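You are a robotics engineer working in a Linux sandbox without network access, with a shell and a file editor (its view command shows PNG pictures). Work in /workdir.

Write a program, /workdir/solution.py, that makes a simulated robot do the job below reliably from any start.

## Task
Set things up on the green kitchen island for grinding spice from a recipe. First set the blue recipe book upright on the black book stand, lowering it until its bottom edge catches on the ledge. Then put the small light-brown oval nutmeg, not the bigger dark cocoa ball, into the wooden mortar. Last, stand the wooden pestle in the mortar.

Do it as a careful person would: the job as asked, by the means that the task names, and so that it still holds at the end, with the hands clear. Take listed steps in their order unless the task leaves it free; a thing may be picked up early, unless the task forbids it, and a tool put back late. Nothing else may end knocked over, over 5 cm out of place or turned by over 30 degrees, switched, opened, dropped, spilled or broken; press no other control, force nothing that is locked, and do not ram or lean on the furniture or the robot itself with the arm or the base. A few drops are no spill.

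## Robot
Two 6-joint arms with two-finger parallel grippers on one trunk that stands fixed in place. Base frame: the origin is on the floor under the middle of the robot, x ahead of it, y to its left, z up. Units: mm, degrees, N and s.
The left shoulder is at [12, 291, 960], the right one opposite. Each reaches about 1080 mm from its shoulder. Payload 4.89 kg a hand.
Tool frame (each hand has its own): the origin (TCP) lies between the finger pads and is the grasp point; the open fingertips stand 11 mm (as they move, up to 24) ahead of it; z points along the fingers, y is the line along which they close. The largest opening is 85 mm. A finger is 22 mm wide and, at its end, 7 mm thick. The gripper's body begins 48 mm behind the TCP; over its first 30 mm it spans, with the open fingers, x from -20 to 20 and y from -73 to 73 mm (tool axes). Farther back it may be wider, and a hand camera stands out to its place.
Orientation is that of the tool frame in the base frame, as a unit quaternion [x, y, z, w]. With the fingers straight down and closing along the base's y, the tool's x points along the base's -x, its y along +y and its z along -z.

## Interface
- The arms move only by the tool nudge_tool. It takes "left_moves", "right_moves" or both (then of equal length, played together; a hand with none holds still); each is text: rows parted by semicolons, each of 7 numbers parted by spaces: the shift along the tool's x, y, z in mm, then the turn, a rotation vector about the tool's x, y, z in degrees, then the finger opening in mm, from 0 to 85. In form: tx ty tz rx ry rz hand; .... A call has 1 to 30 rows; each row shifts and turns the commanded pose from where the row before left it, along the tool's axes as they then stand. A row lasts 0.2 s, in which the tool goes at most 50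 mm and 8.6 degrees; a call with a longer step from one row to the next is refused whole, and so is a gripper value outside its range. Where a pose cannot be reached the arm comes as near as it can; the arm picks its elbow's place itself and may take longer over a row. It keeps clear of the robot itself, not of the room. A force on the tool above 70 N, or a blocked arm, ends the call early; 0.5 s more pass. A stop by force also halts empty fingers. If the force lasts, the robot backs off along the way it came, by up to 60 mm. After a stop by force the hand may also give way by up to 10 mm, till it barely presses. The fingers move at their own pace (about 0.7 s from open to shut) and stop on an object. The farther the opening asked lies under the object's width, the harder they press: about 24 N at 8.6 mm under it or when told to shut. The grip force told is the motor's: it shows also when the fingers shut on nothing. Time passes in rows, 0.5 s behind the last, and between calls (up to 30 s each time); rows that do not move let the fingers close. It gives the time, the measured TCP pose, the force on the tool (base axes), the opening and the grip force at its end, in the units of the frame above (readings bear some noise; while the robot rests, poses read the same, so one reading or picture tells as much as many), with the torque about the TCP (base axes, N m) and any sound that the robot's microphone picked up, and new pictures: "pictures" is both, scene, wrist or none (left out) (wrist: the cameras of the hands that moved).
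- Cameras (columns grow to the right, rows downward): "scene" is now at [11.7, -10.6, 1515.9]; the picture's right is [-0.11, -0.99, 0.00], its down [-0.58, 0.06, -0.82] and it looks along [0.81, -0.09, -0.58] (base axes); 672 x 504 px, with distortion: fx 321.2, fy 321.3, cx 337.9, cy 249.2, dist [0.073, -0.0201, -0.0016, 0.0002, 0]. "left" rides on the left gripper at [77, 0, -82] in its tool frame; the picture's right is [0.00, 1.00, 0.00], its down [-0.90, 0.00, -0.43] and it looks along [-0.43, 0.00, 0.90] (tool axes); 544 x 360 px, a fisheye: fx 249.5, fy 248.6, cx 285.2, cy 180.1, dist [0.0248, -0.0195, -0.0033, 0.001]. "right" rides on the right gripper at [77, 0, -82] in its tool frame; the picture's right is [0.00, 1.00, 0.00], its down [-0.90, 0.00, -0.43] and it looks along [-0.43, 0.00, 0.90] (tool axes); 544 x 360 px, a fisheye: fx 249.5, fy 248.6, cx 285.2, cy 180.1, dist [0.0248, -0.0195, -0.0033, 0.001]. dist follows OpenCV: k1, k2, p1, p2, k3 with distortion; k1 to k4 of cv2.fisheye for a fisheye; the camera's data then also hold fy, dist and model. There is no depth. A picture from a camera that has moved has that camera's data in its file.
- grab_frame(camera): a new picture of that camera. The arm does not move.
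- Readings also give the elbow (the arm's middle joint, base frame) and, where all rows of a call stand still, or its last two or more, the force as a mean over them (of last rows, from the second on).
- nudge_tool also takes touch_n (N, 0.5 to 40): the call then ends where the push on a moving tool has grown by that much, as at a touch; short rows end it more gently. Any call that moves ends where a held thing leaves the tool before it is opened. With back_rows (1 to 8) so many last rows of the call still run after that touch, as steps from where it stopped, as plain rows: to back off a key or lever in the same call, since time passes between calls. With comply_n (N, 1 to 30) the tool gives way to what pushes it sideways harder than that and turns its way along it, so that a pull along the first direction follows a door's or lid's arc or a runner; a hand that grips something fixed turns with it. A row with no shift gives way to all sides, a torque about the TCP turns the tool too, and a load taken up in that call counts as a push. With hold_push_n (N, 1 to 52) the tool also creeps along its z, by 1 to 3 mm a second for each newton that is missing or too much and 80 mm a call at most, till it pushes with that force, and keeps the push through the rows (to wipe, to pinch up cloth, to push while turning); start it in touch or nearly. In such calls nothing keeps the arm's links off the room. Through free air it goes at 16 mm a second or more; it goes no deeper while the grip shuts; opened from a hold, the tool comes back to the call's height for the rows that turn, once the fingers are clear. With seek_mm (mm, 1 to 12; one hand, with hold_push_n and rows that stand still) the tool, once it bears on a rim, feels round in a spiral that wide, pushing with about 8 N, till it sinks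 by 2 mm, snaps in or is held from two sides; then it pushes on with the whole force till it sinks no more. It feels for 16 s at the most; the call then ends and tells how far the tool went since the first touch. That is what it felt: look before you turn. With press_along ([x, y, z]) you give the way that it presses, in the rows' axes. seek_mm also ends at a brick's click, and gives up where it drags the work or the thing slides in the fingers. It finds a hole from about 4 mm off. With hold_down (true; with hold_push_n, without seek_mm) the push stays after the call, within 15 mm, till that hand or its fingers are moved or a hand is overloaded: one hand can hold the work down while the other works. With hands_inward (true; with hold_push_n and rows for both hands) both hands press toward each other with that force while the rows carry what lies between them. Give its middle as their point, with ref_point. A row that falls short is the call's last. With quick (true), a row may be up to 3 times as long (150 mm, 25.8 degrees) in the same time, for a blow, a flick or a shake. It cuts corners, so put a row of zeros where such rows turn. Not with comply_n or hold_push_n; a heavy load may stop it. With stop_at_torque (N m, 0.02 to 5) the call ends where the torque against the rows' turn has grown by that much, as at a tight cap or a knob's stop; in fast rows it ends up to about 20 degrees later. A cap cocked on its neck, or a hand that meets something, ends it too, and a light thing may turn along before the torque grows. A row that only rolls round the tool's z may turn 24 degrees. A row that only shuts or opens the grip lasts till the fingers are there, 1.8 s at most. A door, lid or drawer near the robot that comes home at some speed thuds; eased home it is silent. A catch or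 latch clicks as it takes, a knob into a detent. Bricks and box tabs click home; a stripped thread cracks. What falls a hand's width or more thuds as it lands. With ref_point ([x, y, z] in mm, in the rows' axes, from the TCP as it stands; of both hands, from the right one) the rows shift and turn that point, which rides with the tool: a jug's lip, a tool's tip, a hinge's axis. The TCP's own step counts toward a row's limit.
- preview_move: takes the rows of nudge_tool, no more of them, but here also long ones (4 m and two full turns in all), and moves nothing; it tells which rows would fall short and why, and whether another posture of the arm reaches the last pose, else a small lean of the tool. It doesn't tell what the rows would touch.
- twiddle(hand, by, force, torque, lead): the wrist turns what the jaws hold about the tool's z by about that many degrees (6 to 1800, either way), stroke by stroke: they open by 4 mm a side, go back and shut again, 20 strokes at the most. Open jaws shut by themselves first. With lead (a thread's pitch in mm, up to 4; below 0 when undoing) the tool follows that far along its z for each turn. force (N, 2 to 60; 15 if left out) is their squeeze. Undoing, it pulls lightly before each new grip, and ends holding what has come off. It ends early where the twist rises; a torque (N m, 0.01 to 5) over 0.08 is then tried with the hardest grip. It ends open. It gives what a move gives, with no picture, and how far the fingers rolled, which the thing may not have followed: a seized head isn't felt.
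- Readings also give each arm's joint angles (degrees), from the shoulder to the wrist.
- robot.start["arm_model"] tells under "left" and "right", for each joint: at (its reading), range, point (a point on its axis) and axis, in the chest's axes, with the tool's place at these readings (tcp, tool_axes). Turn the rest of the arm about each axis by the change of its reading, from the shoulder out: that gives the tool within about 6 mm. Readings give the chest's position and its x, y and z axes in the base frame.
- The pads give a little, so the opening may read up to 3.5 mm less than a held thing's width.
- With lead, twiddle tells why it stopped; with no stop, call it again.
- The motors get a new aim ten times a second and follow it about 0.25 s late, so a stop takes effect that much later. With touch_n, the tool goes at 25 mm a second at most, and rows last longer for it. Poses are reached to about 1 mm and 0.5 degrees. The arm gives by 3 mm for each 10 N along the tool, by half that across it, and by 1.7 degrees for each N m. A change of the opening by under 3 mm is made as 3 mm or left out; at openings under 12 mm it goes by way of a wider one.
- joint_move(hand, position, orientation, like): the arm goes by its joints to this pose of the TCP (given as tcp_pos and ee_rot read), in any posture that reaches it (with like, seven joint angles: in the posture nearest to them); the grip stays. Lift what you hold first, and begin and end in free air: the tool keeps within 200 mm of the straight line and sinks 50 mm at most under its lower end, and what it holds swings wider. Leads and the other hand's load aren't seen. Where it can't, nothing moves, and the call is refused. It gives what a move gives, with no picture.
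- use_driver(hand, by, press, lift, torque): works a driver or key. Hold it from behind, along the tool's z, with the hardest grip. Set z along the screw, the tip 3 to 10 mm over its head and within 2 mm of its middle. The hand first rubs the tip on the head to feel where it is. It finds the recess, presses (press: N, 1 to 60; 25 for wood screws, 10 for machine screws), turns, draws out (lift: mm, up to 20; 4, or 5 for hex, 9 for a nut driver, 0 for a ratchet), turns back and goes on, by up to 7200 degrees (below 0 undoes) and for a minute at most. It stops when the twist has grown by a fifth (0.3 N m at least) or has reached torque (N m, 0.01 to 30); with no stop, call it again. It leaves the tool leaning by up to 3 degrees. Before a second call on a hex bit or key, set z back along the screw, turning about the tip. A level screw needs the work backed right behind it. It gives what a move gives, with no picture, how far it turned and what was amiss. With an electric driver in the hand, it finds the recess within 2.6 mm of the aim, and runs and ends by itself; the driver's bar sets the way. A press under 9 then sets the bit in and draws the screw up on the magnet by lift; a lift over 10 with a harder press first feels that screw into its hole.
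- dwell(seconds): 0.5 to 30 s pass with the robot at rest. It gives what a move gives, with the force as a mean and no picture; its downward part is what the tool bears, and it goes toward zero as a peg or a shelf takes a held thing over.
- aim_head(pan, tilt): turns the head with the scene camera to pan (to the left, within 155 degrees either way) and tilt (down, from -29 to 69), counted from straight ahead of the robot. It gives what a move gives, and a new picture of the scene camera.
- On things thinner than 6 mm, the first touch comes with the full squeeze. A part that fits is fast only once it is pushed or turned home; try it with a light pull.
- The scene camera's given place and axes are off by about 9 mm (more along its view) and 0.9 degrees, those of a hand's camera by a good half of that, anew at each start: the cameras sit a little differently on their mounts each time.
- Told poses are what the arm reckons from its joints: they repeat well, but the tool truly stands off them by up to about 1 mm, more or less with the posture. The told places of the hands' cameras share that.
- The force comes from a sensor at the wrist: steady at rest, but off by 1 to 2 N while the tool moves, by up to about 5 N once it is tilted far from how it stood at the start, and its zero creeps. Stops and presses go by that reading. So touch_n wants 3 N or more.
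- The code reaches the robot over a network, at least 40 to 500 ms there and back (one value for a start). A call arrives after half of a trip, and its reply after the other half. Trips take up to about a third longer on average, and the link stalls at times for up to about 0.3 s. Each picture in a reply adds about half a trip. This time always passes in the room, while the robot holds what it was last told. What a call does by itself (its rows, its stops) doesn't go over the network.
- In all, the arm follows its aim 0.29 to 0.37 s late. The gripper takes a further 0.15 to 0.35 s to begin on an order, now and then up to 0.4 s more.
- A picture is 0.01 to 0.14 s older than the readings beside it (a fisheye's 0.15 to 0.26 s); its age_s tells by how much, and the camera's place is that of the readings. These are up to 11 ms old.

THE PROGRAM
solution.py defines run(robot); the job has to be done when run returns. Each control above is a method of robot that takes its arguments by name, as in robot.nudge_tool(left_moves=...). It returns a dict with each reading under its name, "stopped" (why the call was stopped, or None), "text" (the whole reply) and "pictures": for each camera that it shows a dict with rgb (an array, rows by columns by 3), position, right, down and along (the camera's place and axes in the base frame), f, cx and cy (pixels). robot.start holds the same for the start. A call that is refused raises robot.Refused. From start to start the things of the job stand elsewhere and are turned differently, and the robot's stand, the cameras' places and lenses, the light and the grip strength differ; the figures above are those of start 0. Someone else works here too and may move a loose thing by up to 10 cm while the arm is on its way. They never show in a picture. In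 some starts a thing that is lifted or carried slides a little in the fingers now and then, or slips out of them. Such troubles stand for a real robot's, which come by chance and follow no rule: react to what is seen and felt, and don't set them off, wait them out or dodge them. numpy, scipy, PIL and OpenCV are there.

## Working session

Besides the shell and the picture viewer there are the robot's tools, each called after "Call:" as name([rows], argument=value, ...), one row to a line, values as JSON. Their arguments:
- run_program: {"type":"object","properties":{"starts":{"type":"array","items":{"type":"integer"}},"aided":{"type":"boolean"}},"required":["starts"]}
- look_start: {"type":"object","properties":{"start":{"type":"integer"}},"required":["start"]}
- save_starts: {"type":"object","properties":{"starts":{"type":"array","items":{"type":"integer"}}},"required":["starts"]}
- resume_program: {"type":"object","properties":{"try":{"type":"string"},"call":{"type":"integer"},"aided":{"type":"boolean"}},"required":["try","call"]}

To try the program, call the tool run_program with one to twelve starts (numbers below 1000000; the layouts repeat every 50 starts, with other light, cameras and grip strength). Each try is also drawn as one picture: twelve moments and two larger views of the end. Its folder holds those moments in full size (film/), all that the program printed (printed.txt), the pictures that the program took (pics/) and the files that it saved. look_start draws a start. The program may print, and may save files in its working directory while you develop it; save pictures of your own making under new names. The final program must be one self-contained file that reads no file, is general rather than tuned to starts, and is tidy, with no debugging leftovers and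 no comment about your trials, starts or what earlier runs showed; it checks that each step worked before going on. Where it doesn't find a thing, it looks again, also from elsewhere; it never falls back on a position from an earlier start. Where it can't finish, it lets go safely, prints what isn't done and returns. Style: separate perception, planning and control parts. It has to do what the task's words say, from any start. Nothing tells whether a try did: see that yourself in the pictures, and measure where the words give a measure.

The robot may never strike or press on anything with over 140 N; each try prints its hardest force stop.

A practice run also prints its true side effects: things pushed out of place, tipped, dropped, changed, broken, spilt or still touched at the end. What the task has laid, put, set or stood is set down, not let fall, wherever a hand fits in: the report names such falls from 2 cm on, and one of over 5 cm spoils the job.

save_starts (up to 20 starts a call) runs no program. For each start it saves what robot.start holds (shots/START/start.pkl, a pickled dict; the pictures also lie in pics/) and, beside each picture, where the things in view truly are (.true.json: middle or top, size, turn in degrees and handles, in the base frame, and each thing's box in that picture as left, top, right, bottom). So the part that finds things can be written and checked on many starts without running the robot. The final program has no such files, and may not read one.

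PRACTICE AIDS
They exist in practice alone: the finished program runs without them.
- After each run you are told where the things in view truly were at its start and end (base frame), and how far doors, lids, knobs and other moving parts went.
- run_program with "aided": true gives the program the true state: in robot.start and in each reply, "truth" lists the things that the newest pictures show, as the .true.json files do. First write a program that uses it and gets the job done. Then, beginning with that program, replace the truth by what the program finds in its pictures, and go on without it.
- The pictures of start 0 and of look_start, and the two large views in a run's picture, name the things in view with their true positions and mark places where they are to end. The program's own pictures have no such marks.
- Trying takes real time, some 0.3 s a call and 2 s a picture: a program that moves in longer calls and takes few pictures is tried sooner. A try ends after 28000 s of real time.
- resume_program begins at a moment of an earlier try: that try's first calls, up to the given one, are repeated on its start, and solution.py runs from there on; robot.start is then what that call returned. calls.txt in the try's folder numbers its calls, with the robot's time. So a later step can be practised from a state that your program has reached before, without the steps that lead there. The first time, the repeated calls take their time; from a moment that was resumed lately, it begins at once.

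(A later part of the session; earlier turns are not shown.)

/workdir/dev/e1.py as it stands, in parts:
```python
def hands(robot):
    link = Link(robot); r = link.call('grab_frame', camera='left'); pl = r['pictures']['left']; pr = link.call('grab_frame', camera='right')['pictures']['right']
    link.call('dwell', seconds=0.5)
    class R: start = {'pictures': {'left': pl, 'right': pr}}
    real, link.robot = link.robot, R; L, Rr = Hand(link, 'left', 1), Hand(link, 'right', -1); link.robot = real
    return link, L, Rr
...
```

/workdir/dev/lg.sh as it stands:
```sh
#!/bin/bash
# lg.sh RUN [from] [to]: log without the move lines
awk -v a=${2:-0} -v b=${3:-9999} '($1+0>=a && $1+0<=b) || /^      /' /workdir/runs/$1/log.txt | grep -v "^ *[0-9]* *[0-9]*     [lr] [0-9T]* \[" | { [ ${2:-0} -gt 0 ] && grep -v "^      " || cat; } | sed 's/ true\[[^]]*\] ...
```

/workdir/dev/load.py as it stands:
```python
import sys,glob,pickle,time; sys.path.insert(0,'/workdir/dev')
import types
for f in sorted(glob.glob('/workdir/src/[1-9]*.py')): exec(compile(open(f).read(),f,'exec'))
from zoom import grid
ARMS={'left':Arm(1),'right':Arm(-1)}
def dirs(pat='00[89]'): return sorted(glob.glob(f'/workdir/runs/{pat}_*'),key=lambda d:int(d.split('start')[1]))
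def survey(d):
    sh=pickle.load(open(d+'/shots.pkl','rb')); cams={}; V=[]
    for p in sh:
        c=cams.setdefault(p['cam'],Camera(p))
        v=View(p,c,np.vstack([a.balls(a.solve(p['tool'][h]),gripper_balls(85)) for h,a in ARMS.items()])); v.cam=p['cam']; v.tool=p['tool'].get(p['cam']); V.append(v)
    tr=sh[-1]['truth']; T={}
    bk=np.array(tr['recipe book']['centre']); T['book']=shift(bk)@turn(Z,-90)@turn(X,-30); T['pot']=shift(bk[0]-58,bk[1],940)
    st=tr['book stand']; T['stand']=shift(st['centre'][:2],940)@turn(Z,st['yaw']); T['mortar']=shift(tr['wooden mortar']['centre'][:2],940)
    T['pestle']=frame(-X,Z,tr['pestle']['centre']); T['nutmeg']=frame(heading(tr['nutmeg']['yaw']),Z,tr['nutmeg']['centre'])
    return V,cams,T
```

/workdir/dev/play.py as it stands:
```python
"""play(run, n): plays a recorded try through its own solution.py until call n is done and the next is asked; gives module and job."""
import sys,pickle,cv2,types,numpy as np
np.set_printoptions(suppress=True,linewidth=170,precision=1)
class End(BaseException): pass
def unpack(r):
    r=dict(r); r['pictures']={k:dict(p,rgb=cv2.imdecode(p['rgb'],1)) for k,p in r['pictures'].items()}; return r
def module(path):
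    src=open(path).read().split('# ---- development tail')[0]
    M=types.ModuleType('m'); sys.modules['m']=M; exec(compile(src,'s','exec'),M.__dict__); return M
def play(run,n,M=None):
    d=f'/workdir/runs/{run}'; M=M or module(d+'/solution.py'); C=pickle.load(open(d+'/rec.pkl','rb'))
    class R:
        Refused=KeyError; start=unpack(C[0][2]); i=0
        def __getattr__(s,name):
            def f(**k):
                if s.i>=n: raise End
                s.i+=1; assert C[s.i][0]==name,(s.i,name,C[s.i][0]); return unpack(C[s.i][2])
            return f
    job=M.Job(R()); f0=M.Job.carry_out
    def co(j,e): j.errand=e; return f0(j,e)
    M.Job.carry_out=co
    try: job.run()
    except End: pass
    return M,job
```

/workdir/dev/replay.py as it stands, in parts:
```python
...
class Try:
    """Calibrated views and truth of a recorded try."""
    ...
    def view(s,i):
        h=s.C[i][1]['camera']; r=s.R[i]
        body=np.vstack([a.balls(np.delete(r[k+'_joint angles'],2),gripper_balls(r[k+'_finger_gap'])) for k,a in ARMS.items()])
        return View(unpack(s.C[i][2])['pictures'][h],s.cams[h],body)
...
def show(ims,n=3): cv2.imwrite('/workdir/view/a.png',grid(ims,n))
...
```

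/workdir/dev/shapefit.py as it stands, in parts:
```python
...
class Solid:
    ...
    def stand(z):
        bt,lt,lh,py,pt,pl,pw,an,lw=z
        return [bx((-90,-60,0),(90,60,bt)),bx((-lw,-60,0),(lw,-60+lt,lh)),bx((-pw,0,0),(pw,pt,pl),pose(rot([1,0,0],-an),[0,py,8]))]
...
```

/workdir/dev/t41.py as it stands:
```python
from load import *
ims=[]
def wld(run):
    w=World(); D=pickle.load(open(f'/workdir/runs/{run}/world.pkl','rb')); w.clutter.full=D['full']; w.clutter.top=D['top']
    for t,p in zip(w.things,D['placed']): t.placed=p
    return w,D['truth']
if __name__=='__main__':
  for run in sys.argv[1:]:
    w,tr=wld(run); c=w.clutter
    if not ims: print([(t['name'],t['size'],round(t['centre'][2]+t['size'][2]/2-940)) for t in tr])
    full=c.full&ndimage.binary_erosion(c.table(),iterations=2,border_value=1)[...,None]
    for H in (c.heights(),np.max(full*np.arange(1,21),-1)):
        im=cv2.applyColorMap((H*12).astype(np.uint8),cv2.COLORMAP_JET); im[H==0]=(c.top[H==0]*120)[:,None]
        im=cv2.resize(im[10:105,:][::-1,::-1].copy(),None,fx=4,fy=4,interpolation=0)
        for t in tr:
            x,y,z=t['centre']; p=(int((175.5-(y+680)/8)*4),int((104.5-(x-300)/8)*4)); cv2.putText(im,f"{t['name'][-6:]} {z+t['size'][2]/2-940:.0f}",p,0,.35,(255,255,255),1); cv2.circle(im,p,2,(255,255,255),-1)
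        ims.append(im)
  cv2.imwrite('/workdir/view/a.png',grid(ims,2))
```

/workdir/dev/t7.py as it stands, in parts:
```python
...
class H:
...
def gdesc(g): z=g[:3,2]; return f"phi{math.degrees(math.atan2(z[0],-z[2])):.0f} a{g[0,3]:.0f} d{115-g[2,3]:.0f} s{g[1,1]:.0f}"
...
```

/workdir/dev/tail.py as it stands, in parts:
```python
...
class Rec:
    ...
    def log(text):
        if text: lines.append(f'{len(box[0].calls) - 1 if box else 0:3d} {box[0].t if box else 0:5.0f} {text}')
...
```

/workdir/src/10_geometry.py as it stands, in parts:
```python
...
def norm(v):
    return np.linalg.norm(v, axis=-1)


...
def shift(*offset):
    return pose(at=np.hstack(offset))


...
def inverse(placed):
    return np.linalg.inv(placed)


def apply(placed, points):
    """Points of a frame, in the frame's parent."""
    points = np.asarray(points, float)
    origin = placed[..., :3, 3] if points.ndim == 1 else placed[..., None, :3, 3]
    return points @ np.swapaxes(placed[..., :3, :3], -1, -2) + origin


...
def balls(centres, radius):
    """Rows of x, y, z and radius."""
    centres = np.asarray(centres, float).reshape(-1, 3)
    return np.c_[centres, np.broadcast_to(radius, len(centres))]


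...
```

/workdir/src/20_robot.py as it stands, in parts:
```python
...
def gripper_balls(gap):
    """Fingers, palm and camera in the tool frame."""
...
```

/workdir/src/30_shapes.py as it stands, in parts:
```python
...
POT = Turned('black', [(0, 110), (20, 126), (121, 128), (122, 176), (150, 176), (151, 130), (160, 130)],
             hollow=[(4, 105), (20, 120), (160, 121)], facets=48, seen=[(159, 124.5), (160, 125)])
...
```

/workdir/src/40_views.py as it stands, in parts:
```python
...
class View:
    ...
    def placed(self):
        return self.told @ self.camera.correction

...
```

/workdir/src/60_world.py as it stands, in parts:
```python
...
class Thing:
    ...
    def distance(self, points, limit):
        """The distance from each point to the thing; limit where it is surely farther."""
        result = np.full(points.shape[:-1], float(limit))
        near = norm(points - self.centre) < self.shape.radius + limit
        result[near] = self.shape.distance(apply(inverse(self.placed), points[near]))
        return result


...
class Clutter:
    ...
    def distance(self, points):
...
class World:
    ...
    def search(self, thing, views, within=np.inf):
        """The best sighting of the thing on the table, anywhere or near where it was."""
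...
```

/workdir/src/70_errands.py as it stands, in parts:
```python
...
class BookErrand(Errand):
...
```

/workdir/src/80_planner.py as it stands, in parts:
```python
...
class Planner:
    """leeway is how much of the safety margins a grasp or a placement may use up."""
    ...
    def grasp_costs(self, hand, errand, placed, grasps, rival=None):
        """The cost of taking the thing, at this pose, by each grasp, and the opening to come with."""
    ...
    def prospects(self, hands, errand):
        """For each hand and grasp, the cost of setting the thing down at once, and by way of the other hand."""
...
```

```bash
cd /workdir/dev; awk '$1+0>=26 && $1+0<=66' ../runs/020_start86/log.txt | cut -c1-150; echo; awk '$1+0>=26 && $1+0<=50' ../runs/020_start81/log.txt | cut -c1-170
```

```text
 26    60     l 19 [ 400  449 1350] g85.0/85.2 0.0N F[0.1, -0.6, 0.0] 
 26    60 chart 0.86/488 0.82/720 0.85/329 0.77/742 0.89/350 0.88/213
 26    60 STALE book stand [-98.  -8.]
 26    60 PICK_UP recipe book
 26    60 PRINT Trying again: no hand can take the recipe book where it lies.
 27    81     r 11 [ 599 -391 1217] g85.0/85.2 0.0N F[0.1, 0.8, -0.6] 
 29    88     l 24 [ 694 -171 1217] g85.0/85.2 0.0N F[-0.7, -0.3, 0.2] 
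 31    95     r 24 [ 626 -488 1202] g85.0/85.2 0.0N F[-0.6, 0.8, -0.7] 
 33   100     l 18 [ 597 -298 1187] g85.0/85.2 0.0N F[-0.6, -0.7, 0.2] 
 34   100   locate book stand v4 True [0.20/202 s0.78/232] err[3 3 0] true[ 842  -99 1041] yaw-78.0 tilt0 up0
 34   100   locate pot v4 True [0.58/264 s0.58/264]  up0
 34   100   locate recipe book v4 True [0.70/574] err[ 1 -1  0] true[ 688 -390 1048] yaw-90.0 tilt12 up29
 34   100   locate nutmeg v4 True [0.44/16 s0.44/16] err[0 2 0] true[ 647 -134  950] yaw-132.0 tilt0 up90 pep24/4.7
 34   100 PICK_UP recipe book
 34   100   grasp left cost72 gap26 at[-68   0  84] z[ 0.94  0.   -0.34] phi70 s1
 35   110     l 1 [ 597 -298 1188] g26.0/25.7 0.1N F[-0.4, -0.6, 0.4] 
 36   114     l 15 [ 744 -237 1148] g26.0/25.7 0.0N F[-1.3, -1.0, 1.3] 
 37   121     r 26 [ 610 -446 1212] g85.0/85.2 0.1N F[-0.9, 0.7, -0.3] 
 39   121   locate recipe book v2 True [0.61/159 s0.61/159] err[ 1 -1  0] true[ 688 -390 1048] yaw-90.0 tilt12 up29
 40   131     l 24T [ 732 -310 1125] g26.0/25.7 0.0N F[-0.5, -1.7, 1.3] stopped in row 23 (left hand): the force on the tool changed by as much as was
 41   134     l 12 [ 745 -239 1149] g26.0/25.7 0.1N F[-0.9, -1.0, 0.6] 
 41   134 PRINT Trying again: the fingers met something on their way to the recipe book.
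 43   134   locate recipe book v2 True [0.61/160 s0.57/178] err[ 2 -2 -2] true[ 688 -390 1048] yaw-90.0 tilt12 up29
 43   134 PICK_UP recipe book
 43   134   grasp left cost92 gap26 at[-68   0  84] z[ 0.94  0.   -0.34] phi70 s1
 44   141     l 5 [ 744 -240 1148] g26.0/25.7 0.1N F[-0.9, -1.3, 0.8] 
 45   144     r 5 [ 611 -449 1210] g85.0/85.2 0.1N F[0.1, 0.8, -0.7] 
 47   144   locate recipe book v2 True [0.58/161 s0.60/159] err[ 2 -2 -1] true[ 688 -390 1048] yaw-90.0 tilt12 up29
 48   154     l 24T [ 732 -314 1125] g26.0/25.7 0.0N F[-0.9, -1.7, 1.7] stopped in row 23 (left hand): the force on the tool changed by as much as was
 49   157     l 12 [ 744 -239 1148] g26.0/25.7 0.1N F[-1.4, -0.8, 0.7] 
 49   157 PRINT Trying again: the fingers met something on their way to the recipe book.
 51   157   locate recipe book v2 True [0.60/159 s0.60/159] err[ 2 -2 -1] true[ 688 -390 1048] yaw-90.0 tilt12 up29
 51   157 PICK_UP recipe book
 51   157   grasp left cost111 gap26 at[-68   0  84] z[ 0.94  0.   -0.34] phi70 s1
 52   165     l 5 [ 744 -239 1148] g26.0/25.7 0.1N F[-1.5, -1.0, 0.8] 
 53   167     r 5 [ 611 -448 1210] g85.0/85.2 0.0N F[-0.9, 1.0, -0.5] 
 55   167   locate recipe book v2 True [0.61/159 s0.61/159] err[ 2 -2 -1] true[ 688 -390 1048] yaw-90.0 tilt12 up29
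 56   177     l 24T [ 732 -313 1126] g26.0/25.7 0.1N F[-1.5, -0.9, 0.5] stopped in row 23 (left hand): the force on the tool changed by as much as was
 57   180     l 12 [ 744 -239 1147] g26.0/25.7 0.1N F[-1.4, -1.1, 1.1] 
 57   180 PRINT Trying again: the fingers met something on their way to the recipe book.
 59   180   locate recipe book v2 True [0.60/160 s0.60/159] err[ 2 -2 -1] true[ 688 -390 1048] yaw-90.0 tilt12 up29
 59   180 PICK_UP recipe book
 59   180   grasp left cost124 gap26 at[-68   0  84] z[ 0.94  0.   -0.34] phi70 s1
 60   188     l 5 [ 745 -240 1148] g26.0/25.7 0.0N F[-1.0, -1.4, 0.4] 
 61   190     r 5 [ 611 -448 1210] g85.0/85.2 0.0N F[-0.3, 0.9, -0.1] 
 63   190   locate recipe book v2 True [0.60/160 s0.61/160] err[ 2 -2 -1] true[ 688 -390 1048] yaw-90.0 tilt12 up29
 64   200     l 23T [ 732 -312 1125] g26.0/25.7 0.0N F[-0.8, -1.1, 1.4] stopped in row 22 (left hand): the force on the tool changed by as much as was
 65   203     l 12 [ 745 -239 1148] g26.0/25.7 0.1N F[-1.3, -1.1, 0.9] 
 65   203 PRINT Trying again: the fingers met something on their way to the recipe book.

 26    53     l 19 [ 400  450 1350] g85.0/85.1 0.0N F[-0.1, -0.2, 0.0] 
 26    53 chart 0.91/511 0.82/754 0.82/344 0.71/751 0.87/399 0.87/194
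 26    53 STALE book stand [  1. -70.]
 26    53 PICK_UP recipe book
 26    53   grasp right cost28 gap26 at[ 0  0 84] z[-0.26  0.   -0.97] phi-15 s-1
 27    73     r 1 [ 399 -449 1350] g26.0/26.0 0.1N F[-0.7, -0.5, 0.1] 
 28    77     r 18 [ 673 -313 1200] g26.0/26.0 0.0N F[0.9, -0.7, 0.7] 
 29    83     l 23 [ 537 -192 1200] g85.0/85.1 0.1N F[0.6, 0.0, 0.5] 
 31    83   locate recipe book v2 True [0.69/237] err[1 0 0] true[ 588 -290 1048] yaw-90.0 tilt12 up29
 32    89     r 24T [ 629 -290 1121] g26.0/26.0 0.1N F[1.7, -0.8, 1.5] 
 33    90     r 1 [ 629 -290 1121] g0.00/16.1 22.1N F[1.7, -0.4, 1.3] 
 34    92     r 7 [ 624 -292 1146] g0.00/16.1 21.8N F[1.0, -0.8, -0.1] 
 34    92 SET_DOWN recipe book
 34    92   goal at[  0 -16 121] up15
 35    98     l 23 [ 402  451 1352] g85.0/85.1 0.0N F[0.1, -0.1, -0.1] 
 36   102     r 30 [ 594 -263 1241] g0.00/0.0 17.0N F[0.1, -0.4, -0.3] stopped in row 12 (right hand): the held thing left the tool; the commanded pose is now the measure
 36   102 PRINT Trying again: the recipe book slipped out of the fingers.
 38   102   locate recipe book v2 True [0.58/85 s0.25/102] err[ 73 -11 144] true[ 496 -282 1039] yaw-103.0 tilt56 up27
 38   102 PICK_UP recipe book
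 38   102   grasp right cost20 gap40 at[62  0 73] z[-0.71  0.   -0.71] phi-45 s-1
 39   109     r 1 [ 594 -263 1240] g40.0/40.0 0.0N F[0.3, -0.7, -0.3] 
 40   114     r 22 [ 560 -363 1354] g40.0/40.0 0.0N F[-0.1, -0.4, -0.5] 
 41   120     l 22 [ 525 -164 1317] g85.0/85.1 0.1N F[0.3, -0.8, 0.9] 
 43   120   locate recipe book v2 False [0.11/242 s0.21/110] err[ 61  -8 149] true[ 508 -285 1034] yaw-103.0 tilt60 up27
 44   127     r 16 [ 223 -293 1354] g40.0/40.0 0.1N F[-1.7, -0.7, 0.2] 
 45   127   locate recipe book v3 False [0.05/422 s0.22/327] err[ 61  -8 149] true[ 508 -285 1034] yaw-103.0 tilt60 up27
 46   138     l 30 [ 577    4 1428] g85.0/85.1 0.0N F[-0.6, -1.8, 0.5] 
 47   140     l 4 [ 577    5 1428] g85.0/85.1 0.2N F[-0.4, -1.7, 0.8] 
 48   140   locate recipe book v4 False [0.07/605 s0.28/481] err[ 61  -8 149] true[ 508 -285 1034] yaw-103.0 tilt60 up27
 49   152     r 28 [ 271 -254 1425] g40.0/40.0 0.1N F[-2.5, -0.7, -0.4] 
 50   152   locate recipe book v5 False [0.07/790 s0.26/158] err[ 61  -8 149] true[ 508 -285 1034] yaw-103.0 tilt60 up27
```

View /workdir/runs/020_start81/film.png

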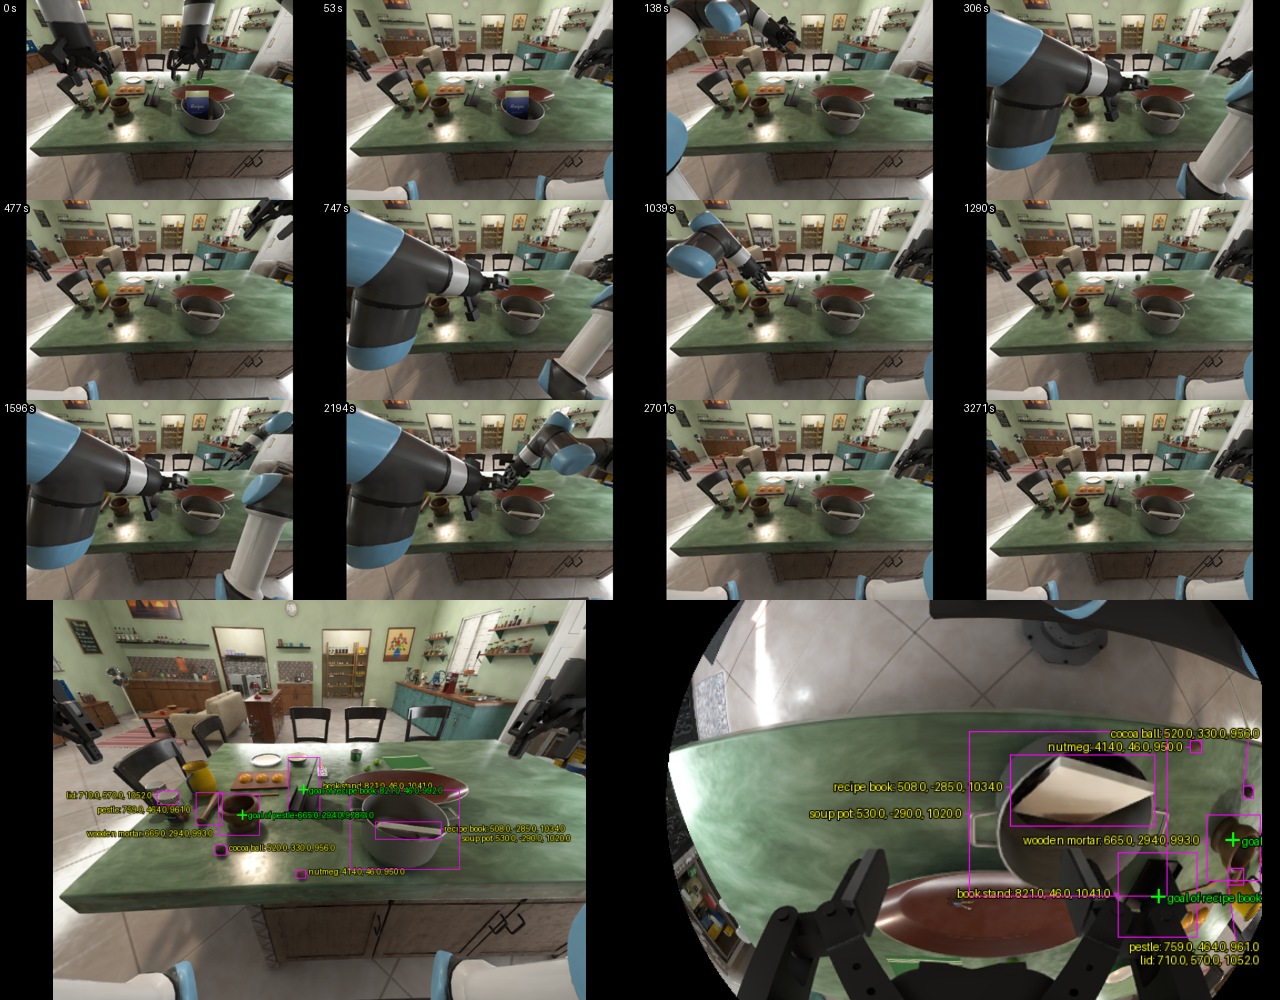

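```bash
cd /workdir/runs; grep -l "slipped" 0[12]*/log.txt | while read f; do echo $f $(grep "slipped" $f | cut -c1-70); done; python - <<'E'
import glob,re,numpy as np
for f in sorted(glob.glob('0[12]*/log.txt')):
    cur=None; out=[]
    for l in open(f):
        m=re.search(r'SET_DOWN (\w+)',l)
        if m: cur=m[1]
        m=re.search(r'follow True \[.*?\] \[(.*?)\]',l)
        if m:
            d=np.array(m[1].split(),float)
            if np.linalg.norm(d[:3])>7 or abs(d[4])>6: out.append(f"{cur[:3]}{l[:3].strip()}:{np.hypot(d[0],d[2]):.0f}/{d[4]:.0f}")
    if out: print(f[:-8].replace('start',''),*out,end=' | ')
E
cd ../dev; cat > t44.py <<'E'
from replay import *
T=Try('020_start81'); I=[i for i in T.shots if 36<i<82]; ims=[]
for i in I[:6]+I[-13:-7]:
    v=T.view(i); im=np.ascontiguousarray((255*(v.rgb[:,:,::-1]/255)**.8).astype(np.uint8)); cv2.putText(im,str(i),(5,20),0,.6,(0,255,255),2); ims.append(cv2.resize(im,None,fx=.8,fy=.8))
show(ims,3)
E
python t44.py
```

```text
016_start10/log.txt 107 289 PRINT Trying again: the pestle slipped out of the fingers.
016_start12/log.txt 108 284 PRINT Trying again: the pestle slipped out of the fingers.
020_start81/log.txt 36 102 PRINT Trying again: the recipe book slipped out of the finge
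017_16 rec154:6/-12 rec207:11/-0 | 017_19 pes127:9/3 | 017_20 pes100:20/10 | 017_23 rec40:21/0 pes96:8/-0 | 017_24 pes110:9/-1 pes113:15/1 | 017_26 pes91:19/-17 pes94:9/5 pes100:7/5 | 017_28 pes93:12/-2 pes96:16/1 | 018_15 pes98:3/13 | 018_32 pes99:17/3 pes102:15/1 | 018_33 pes138:7/-17 | 018_35 rec39:15/0 | 019_53 rec49:8/-1 | 019_55 rec47:11/-7 | 019_57 rec39:4/6 | 019_64 pes102:23/-3 pes105:24/2 | 019_68 pes121:5/9 | 019_73 pes109:3/9 | 019_83 rec39:5/-7 | 019_88 pes113:6/11 pes116:9/-8 | 020_52 rec41:9/-4 | 020_66 rec40:18/14 rec102:6/10 rec123:3/10 rec141:2/-8 | 020_76 pes104:6/15 | 020_88 pes99:6/11 pes102:9/-1 pes109:10/-2 pes114:10/3 pes117:7/1 pes121:7/-4 pes126:8/3 | 
```

View /workdir/view/a.png

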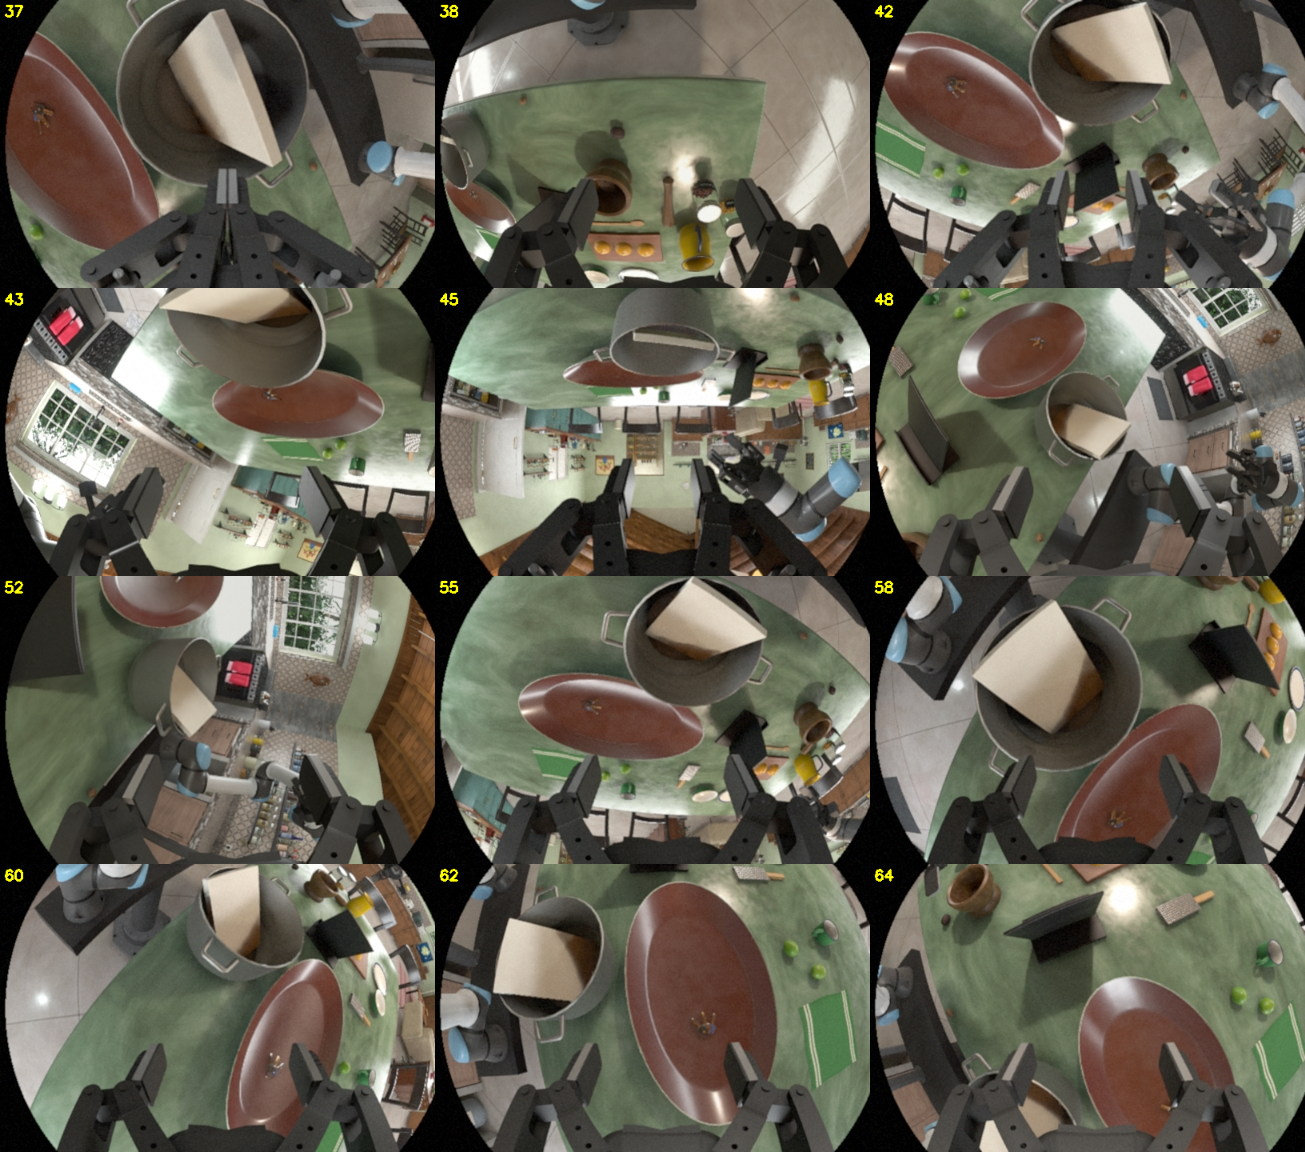

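```bash
cd /workdir/runs; for r in 016_start10 016_start12; do grep -B8 -A3 "slipped" $r/log.txt | cut -c1-150; echo; done; awk '$1+0>=26 && $1+0<=157' 020_start66/log.txt | grep -v "  locate book stand v2 True\|  locate recipe\|^ *[0-9]* *[0-9]*     [lr] [0-9]* \[" | sed 's/ true\[[^]]*\]//; s/  */ /g' | cut -c1-130 | uniq | tail -62
```

```text
 99   266   grasp left cost14 gap50 at[ 9 -2 24] z[-0.85  0.15 -0.5 ] phi-60 s1
100   269     l 1 [ 676  203 1095] g50.0/49.9 0.0N F[0.7, 0.0, -0.2] 
101   275     l 26 [ 692  398 1047] g50.0/49.9 0.0N F[0.1, 0.2, 0.6] 
102   280     r 18 [ 714  107 1192] g40.0/40.9 0.0N F[0.5, 0.8, -1.6] 
104   280   locate pestle v2 True [0.77/141] err[0 0 0] true[759 414 961] yaw-180.0 tilt9 up90 pep21/206.7
105   285     l 23T [735 412 970] g50.0/49.9 0.1N F[0.0, 0.2, 0.9] 
106   287     l 1 [735 413 970] g0.00/27.6 21.7N F[-0.2, 0.8, 1.0] 
107   289     l 7 [ 729  413 1000] g0.00/0.0 12.2N F[-1.5, -0.1, 9.0] 
107   289 PRINT Trying again: the pestle slipped out of the fingers.
109   289   locate pestle v2 True [0.39/73 s0.63/90 0.22/26] err[-1  0  0] true[752 421 961] yaw-178.0 tilt41 up90 pep21/165.3
109   289 PICK_UP pestle
109   289   grasp left cost12 gap50 at[ 9 -2 24] z[-0.85  0.15 -0.5 ] phi-60 s1

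100   257     l 1 [ 841  292 1095] g50.0/50.0 0.1N F[-0.6, -0.6, -0.8] 
101   262     l 23 [ 753  399 1030] g50.0/50.0 0.0N F[-0.9, 0.2, 4.8] 
102   269     r 30 [ 781  220 1175] g25.0/25.6 0.0N F[-0.5, -0.8, -0.6] 
103   274     r 19 [ 755  272 1176] g25.0/25.6 0.1N F[-0.6, -0.4, -0.1] 
105   274   locate pestle v2 True [0.76/143] err[ 0 -1 -1] true[859 414 961] yaw-180.0 tilt9 up90 pep26/62.2
106   280     l 23T [816 412 968] g50.0/50.0 0.1N F[-1.3, -0.3, 4.2] 
107   282     l 1 [816 412 968] g0.00/27.2 25.0N F[-1.3, -0.1, 4.9] 
108   284     l 7 [810 411 997] g0.00/0.0 15.3N F[-1.6, -0.8, 9.6] 
108   284 PRINT Trying again: the pestle slipped out of the fingers.
110   284   locate pestle v2 True [0.45/40 s0.52/80 0.29/44] err[-24 -11  28] true[853 419 961] yaw-178.0 tilt27 up91 pep25/55.4
110   284 PICK_UP pestle
110   284   grasp left cost11 gap50 at[ 6  0 38] z[-0.87  0.   -0.5 ] phi-60 s1

 54 159 follow True [0.61/230 0.61/231 0.61/228] [ 0.1 0.2 0.1 0. 0. -0.1] err[3 0 1] yaw-90.0 tilt2
 55 166 l 24T [ 525 45 1138] g40.0/40.2 0.1N F[-2.9, 6.7, 1.2] 
 58 174 r 18T [ 578 -24 1292] g40.0/40.2 0.1N F[0.4, 1.1, 0.8] 
 59 179 SET_DOWN recipe book
 59 179 PASS_OVER recipe book
 59 179 pass right cost188 gap40 at[44 0 5] z[-1. 0. -0.] phi-90 s-1
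 63 190 follow True [0.76/155 0.74/155] [-0.6 -0.7 0.7 0.5 0. 0.3] err[ 1 -1 -1] yaw-90.0 tilt2
 63 190 pass right cost188 gap40 at[44 0 5] z[-1. 0. -0.] phi-90 s-1
 66 202 follow True [0.77/222 0.77/222] [ 0. -0.1 0.3 -0.2 0. -0.1] err[ 1 -1 -1] yaw-90.0 tilt2
 67 207 r 23T [ 524 -175 1265] g40.0/40.2 0.0N F[-5.6, 1.0, -1.2] 
 70 214 l 18T [ 530 1 1287] g40.0/40.2 0.0N F[-3.2, 6.2, 0.7] 
 71 220 SET_DOWN recipe book
 71 220 PASS_OVER recipe book
 71 220 pass left cost192 gap40 at[ 62 0 102] z[-0.87 0. -0.5 ] phi-60 s1
 76 242 follow True [0.67/166 0.70/167] [ 0.1 -0.3 1.2 0.8 -0.3 -0.4] err[ 0 -1 1] yaw-180.0 tilt38
 76 242 pass left cost156 gap40 at[ 62 0 102] z[-0.87 0. -0.5 ] phi-60 s1
 79 253 follow True [0.68/234 0.69/235] [ 0.2 -0.5 0.2 -0.3 -0.2 -0.1] err[ 0 -1 1] yaw-180.0 tilt38
 80 258 l 24T [ 458 -97 1355] g40.0/40.2 0.0N F[1.3, -0.5, 1.6] 
 83 267 r 18T [ 385 -129 1263] g40.0/40.2 0.1N F[-5.1, -2.5, -4.6] 
 83 267 PRINT Trying again: there is no free way for the arm.
 94 335 locate mortar v2 True [0.81/165] err[0 0 0] yaw-143.0 tilt0 up0 pep-2/6.7
 94 335 SET_DOWN recipe book
 94 335 goal at[ 12 -2 121] up16
102 376 follow True [0.29/152 0.38/136 0.51/85] [-4.9 -0.3 4. -0.1 9.6 -0.3] err[ 2 0 -1] yaw101.0 tilt6
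102 376 PASS_OVER recipe book
102 376 pass right cost180 gap40 at[-68 0 102] z[ 0.9 0. -0.44] phi64 s1
106 393 follow False [0.39/131 0.40/126 0.39/126] [ 0. 0. 0. 0. -0. 0.] err[-1 -2 -1] yaw89.0 tilt38
108 399 follow True [0.50/217 0.50/215 0.50/216] [ 1.3 0.1 -2. 0.3 -0.2 0.1] err[0 0 1] yaw89.0 tilt37
108 399 pass right cost177 gap40 at[-68 0 102] z[ 0.9 0. -0.44] phi64 s1
110 407 follow True [0.40/176 0.40/175 0.40/175] [ 0.6 0. -0. -0. -0. 0.2] err[ 0 -1 1] yaw89.0 tilt37
111 414 r 23T [ 555 64 1359] g40.0/40.2 0.0N F[-2.6, 1.4, 0.1] 
114 421 l 18T [ 576 262 1415] g40.0/40.2 0.1N F[-2.4, 5.2, 0.4] 
115 426 SET_DOWN recipe book
115 426 goal at[-12 -2 121] up16
119 441 follow False [0.15/131 0.31/96 0.35/97] [-0. 0. -0. 0. -0. 0.] err[ 1 16 13] yaw76.0 tilt6
121 446 follow False [0.14/207 0.40/205 0.40/206] [-0. 0. -0. 0. -0. 0.] err[ 1 16 13] yaw76.0 tilt6
123 454 follow True [0.13/242 0.42/246 0.42/247] [-2. 0.3 2.7 -0.9 10.2 -0.3] err[-1 0 3] yaw76.0 tilt6
123 454 PASS_OVER recipe book
123 454 pass left cost142 gap40 at[68 0 84] z[-0.9 0. -0.44] phi-64 s-1
128 474 follow True [0.42/114 0.57/116 0.57/116] [-0.3 -0.2 0. 0.2 4.3 -0.2] err[1 0 3] yaw91.0 tilt38
128 474 pass left cost140 gap40 at[68 0 84] z[-0.9 0. -0.44] phi-64 s1
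131 485 follow True [0.43/219 0.43/219 0.44/217] [ 0. -0.2 0.2 0.4 0. 0.2] err[0 0 3] yaw91.0 tilt38
132 492 l 23T [ 545 -64 1330] g40.0/40.2 0.2N F[-2.3, 6.4, 0.6] 
135 499 r 18T [ 561 -288 1379] g40.0/40.2 0.0N F[-3.2, 1.5, -0.8] 
136 504 SET_DOWN recipe book
136 504 goal at[ 22 -2 121] up16
141 519 follow True [0.29/145 0.60/129 0.59/132] [ 0.1 -0.5 2.2 -0.2 -8.2 0.1] err[0 0 3] yaw119.0 tilt6
141 519 goal at[ 22 -2 121] up16
144 524 follow True [0.56/120 0.55/118 0.55/118] [-0.6 -0.1 0.5 -0.1 -0.2 -0. ] err[1 0 1] yaw102.0 tilt2
144 524 goal at[ 22 -2 121] up16
145 529 l 7T [ 968 31 1159] g0.00/16.1 28.9N F[-0.6, 4.6, 2.7] stopped in row 7 (left hand): the force on the tool changed by as m
147 529 follow True [0.55/110 0.56/112 0.56/112] [-0.1 -0.1 0.5 0. -0.1 -0.1] err[ 1 -1 1] yaw101.0 tilt2
148 534 PRINT Trying again: the recipe book did not come down on the book stand as it should.
148 534 SET_DOWN recipe book
148 534 goal at[ 22 -2 121] up16
152 538 follow True [0.53/112 0.52/108 0.53/107] [-0.5 0.1 -0.3 -0.1 -0.2 -0.1] err[ 1 -1 1] yaw102.0 tilt2
152 538 goal at[ 22 -2 121] up16
153 543 l 7T [ 968 31 1159] g0.00/16.1 28.8N F[-0.6, 3.6, 1.9] stopped in row 7 (left hand): the force on the tool changed by as m
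155 543 follow True [0.53/109 0.53/109 0.53/109] [ 0. -0.1 0.4 0.1 -0.1 -0. ] err[1 0 1] yaw102.0 tilt2
156 548 PRINT Trying again: the recipe book did not come down on the book stand as it should.
156 548 SET_DOWN recipe book
156 548 goal at[ 22 -2 121] up16
```

```bash
cd /workdir/dev; ./lg.sh 018_start36 26 48 | head -24; cat > t45.py <<'E'
from play import *
M,job=play('020_start86',40); w=job.world; h=job.hands[1]
print('pot',w.pot.placed[:3,3],'book',w.book.placed[:3,3]); T=h.tool; print(T)
B=h.arm.balls(h.posture,M.gripper_balls(26)); loc=M.apply(M.inverse(T),B[:,:3])
pot=M.shift(630,-390,940)
for name,d in (('pot',w.pot.distance(B[:,:3],130)),('truepot',M.POT.distance(M.apply(M.inverse(pot),B[:,:3]))),('book',w.book.distance(B[:,:3],130)),('clutter',w.clutter.distance(B[:,:3])),('stand',w.stand.distance(B[:,:3],130))):
    d=d-B[:,3]; i=np.argsort(d)[:3]; print(name,d[i],loc[i].round().tolist(),B[i,3],B[i[0],:3])
E
python t45.py; awk '$1+0>=66' ../runs/020_start86/log.txt | grep "grasp\|T \[" | cut -c1-100 | head -24
```

```text
 26 62 chart 0.86/495 0.79/711 0.78/316 0.71/727 0.90/364 0.88/213
 26 62 PICK_UP book
 26 62 grasp left cost65 gap26 at[-68 0 84] z[ 0.94 0. -0.34] phi70 s1
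 31 92 locate book v2 True [0.60/159 s0.60/159] err[ 1 -1 1] yaw-90.0 tilt12 up29
 34 106 SET_DOWN book
 34 106 goal at[ 0 -22 122] up12
 38 121 locate stand v2 True [0.69/129] err[ 1 -1 0] yaw-78.0 tilt0 up0
 38 121 follow True [0.72/140 0.74/141] [ 1. -0. 0.2 -0.1 -0.2 0.3] err[ 1 -1 1] yaw-62.0 tilt6
 38 121 goal at[ 0 -22 122] up12
 41 125 locate stand v2 True [0.45/109 s0.47/109] err[ 1 -1 0] yaw-78.0 tilt0 up0
 41 125 follow True [0.70/163 0.66/164] [ 0.7 0.3 -0.5 0. 0.3 0.1] err[ 1 0 -1] yaw-78.0 tilt6
 41 125 goal at[ 0 -22 122] up12
 45 132 locate stand v2 True [0.43/116 s0.20/142] err[ 1 -1 0] yaw-79.0 tilt0 up0
 45 132 follow True [0.70/141 0.70/142] [-0.1 0.1 -0.1 -0.2 0.1 0.2] err[ 1 0 -1] yaw-79.0 tilt6
Trying again: no hand can take the recipe book where it lies.
pot [ 630.3 -391.2  940.3] book [ 689.4 -391.3 1047.7]
[[  -0.5    0.9   -0.2  731.8]
 [   0.3    0.    -0.9 -310.5]
 [  -0.8   -0.5   -0.3 1125.2]
 [   0.     0.     0.     1. ]]
pot [0.8 3.5 7. ] [[7.0, 17.0, 20.0], [7.0, 17.0, 12.0], [-0.0, 17.0, 20.0]] [3.8 3.8 3.8] [ 740.2 -326.6 1105. ]
truepot [1.2 3.7 7.4] [[7.0, 17.0, 20.0], [7.0, 17.0, 12.0], [-0.0, 17.0, 20.0]] [3.8 3.8 3.8] [ 740.2 -326.6 1105. ]
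book [4.2 4.2 4.2] [[7.0, -16.0, 20.0], [-0.0, -16.0, 20.0], [-8.0, -16.0, 20.0]] [3.8 3.8 3.8] [ 711.2 -326.9 1120.8]
clutter [53.5 53.9 54.1] [[-5.0, 39.0, -28.0], [5.0, 39.0, -28.0], [-7.0, 39.0, -28.0]] [7.5 7.5 7. ] [ 772.7 -285.9 1118.8]
stand [66. 66. 66.] [[330.0, -302.0, -404.0], [336.0, -276.0, -464.0], [323.0, -328.0, -345.0]] [64. 64. 64.] [ 381.   179.7 1118.5]
 67   203   grasp left cost152 gap26 at[-68   0  84] z[ 0.94  0.   -0.34] phi70 s1
 72   220     l 24T [ 733 -313 1125] g26.0/25.7 0.0N F[-1.0, -1.7, 1.6] stopped in row 23 (left hand
 75   223   grasp left cost172 gap26 at[-68   0  84] z[ 0.94  0.   -0.34] phi70 s1
 80   242     l 23T [ 732 -316 1125] g26.0/25.7 0.0N F[-1.0, -2.2, 3.2] stopped in row 23 (left hand
 83   245   grasp left cost192 gap26 at[-68   0  84] z[ 0.94  0.   -0.34] phi70 s1
 88   265     l 23T [ 732 -313 1125] g26.0/25.7 0.1N F[0.3, -2.8, 4.5] stopped in row 22 (left hand)
 91   268   grasp left cost211 gap26 at[-68   0  84] z[ 0.94  0.   -0.34] phi70 s1
 96   287     l 24T [ 733 -312 1125] g26.0/25.7 0.0N F[-1.1, -2.0, 1.3] stopped in row 23 (left hand
 99   290   grasp left cost223 gap26 at[-68   0  84] z[ 0.94  0.   -0.34] phi70 s1
104   309     l 23T [ 732 -311 1125] g26.0/25.7 0.0N F[-0.8, -1.3, 1.8] stopped in row 21 (left hand
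107   312   grasp left cost243 gap26 at[-68   0  84] z[ 0.94  0.   -0.34] phi70 s1
112   330     l 23T [ 733 -310 1125] g26.0/25.7 0.0N F[-0.5, -0.5, 1.8] stopped in row 21 (left hand
115   334   grasp left cost263 gap26 at[-68   0  84] z[ 0.94  0.   -0.34] phi70 s1
120   352     l 24T [ 732 -312 1125] g26.0/25.7 0.1N F[-0.8, -0.9, 1.5] stopped in row 23 (left hand
123   356   grasp left cost292 gap26 at[-68   0  84] z[ 0.94  0.   -0.34] phi70 s1
128   374     l 24T [ 731 -313 1125] g26.0/25.7 0.1N F[-0.9, -1.5, 1.4] stopped in row 23 (left hand
131   378   grasp left cost304 gap26 at[-68   0  84] z[ 0.94  0.   -0.34] phi70 s1
136   396     l 23T [ 732 -312 1125] g26.0/25.7 0.2N F[-0.7, -1.5, 1.7] stopped in row 22 (left hand
139   399   grasp left cost324 gap26 at[-68   0  84] z[ 0.94  0.   -0.34] phi70 s1
144   418     l 23T [ 733 -312 1125] g26.0/25.7 0.1N F[-0.7, -1.7, 2.0] stopped in row 22 (left hand
```

```bash
cd /workdir/dev; cat > t46.py <<'E'
from t41 import *
from t7 import H,gdesc
w,tr=wld(sys.argv[1]); P=Planner(w); e=BookErrand(w); hs=[H('left'),H('right')]; G=e.grasps
for P.leeway in (0,3,6):
    d,p=P.prospects(hs,e); print('leeway',P.leeway,'bearable',e.bearable,len(G.poses))
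    for h,dd,pp in zip(hs,d,p):
        c,g=P.grasp_costs(h,e,e.thing.placed,G.poses); c=c+G.costs
        print(h.name,'take',np.isfinite(c).sum(),'direct',np.isfinite(dd).sum(),'pass',np.isfinite(pp).sum())
        print('  take',[(gdesc(G.poses[i]),round(c[i])) for i in np.argsort(c)[:5] if np.isfinite(c[i])])
        print('  direct',[(gdesc(G.poses[i]),round(dd[i])) for i in np.argsort(dd+G.costs)[:5] if np.isfinite(dd[i])])
        t=c+np.minimum(dd,pp); print('  total',[(gdesc(G.poses[i]),round(t[i])) for i in np.argsort(t)[:5] if np.isfinite(t[i])])
E
python t46.py 018_start36
```

```text
leeway 0 bearable 80 378
left take 2 direct 62 pass 378
  take [('phi70 a-68 d31 s1', 49), ('phi70 a-68 d31 s-1', 50)]
  direct [('phi45 a-62 d42 s-1', 9), ('phi45 a-62 d42 s1', 9), ('phi60 a-62 d42 s-1', 9), ('phi60 a-62 d42 s1', 9), ('phi75 a-62 d42 s1', 13)]
  total [('phi70 a-68 d31 s1', 68), ('phi70 a-68 d31 s-1', 69)]
right take 0 direct 0 pass 378
  take []
  direct []
  total []
leeway 3 bearable 80 378
left take 3 direct 64 pass 378
  take [('phi70 a-68 d31 s1', 49), ('phi70 a-68 d31 s-1', 50), ('phi76 a-68 d21 s1', 61)]
  direct [('phi45 a-62 d42 s-1', 9), ('phi45 a-62 d42 s1', 9), ('phi60 a-62 d42 s-1', 9), ('phi60 a-62 d42 s1', 9), ('phi75 a-62 d42 s-1', 13)]
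  total [('phi70 a-68 d31 s1', 68), ('phi70 a-68 d31 s-1', 69), ('phi76 a-68 d21 s1', 79)]
right take 0 direct 0 pass 378
  take []
  direct []
  total []
leeway 6 bearable 80 378
left take 4 direct 64 pass 378
  take [('phi70 a-68 d31 s1', 49), ('phi70 a-68 d31 s-1', 50), ('phi76 a-68 d31 s1', 53), ('phi76 a-68 d21 s1', 61)]
  direct [('phi45 a-62 d42 s-1', 9), ('phi45 a-62 d42 s1', 9), ('phi60 a-62 d42 s-1', 9), ('phi60 a-62 d42 s1', 9), ('phi75 a-62 d42 s-1', 13)]
  total [('phi70 a-68 d31 s1', 68), ('phi70 a-68 d31 s-1', 69), ('phi76 a-68 d31 s1', 75), ('phi76 a-68 d21 s1', 79)]
right take 1 direct 0 pass 378
  take [('phi-75 a46 d31 s1', 37)]
  direct []
  total [('phi-75 a46 d31 s1', 86)]
```

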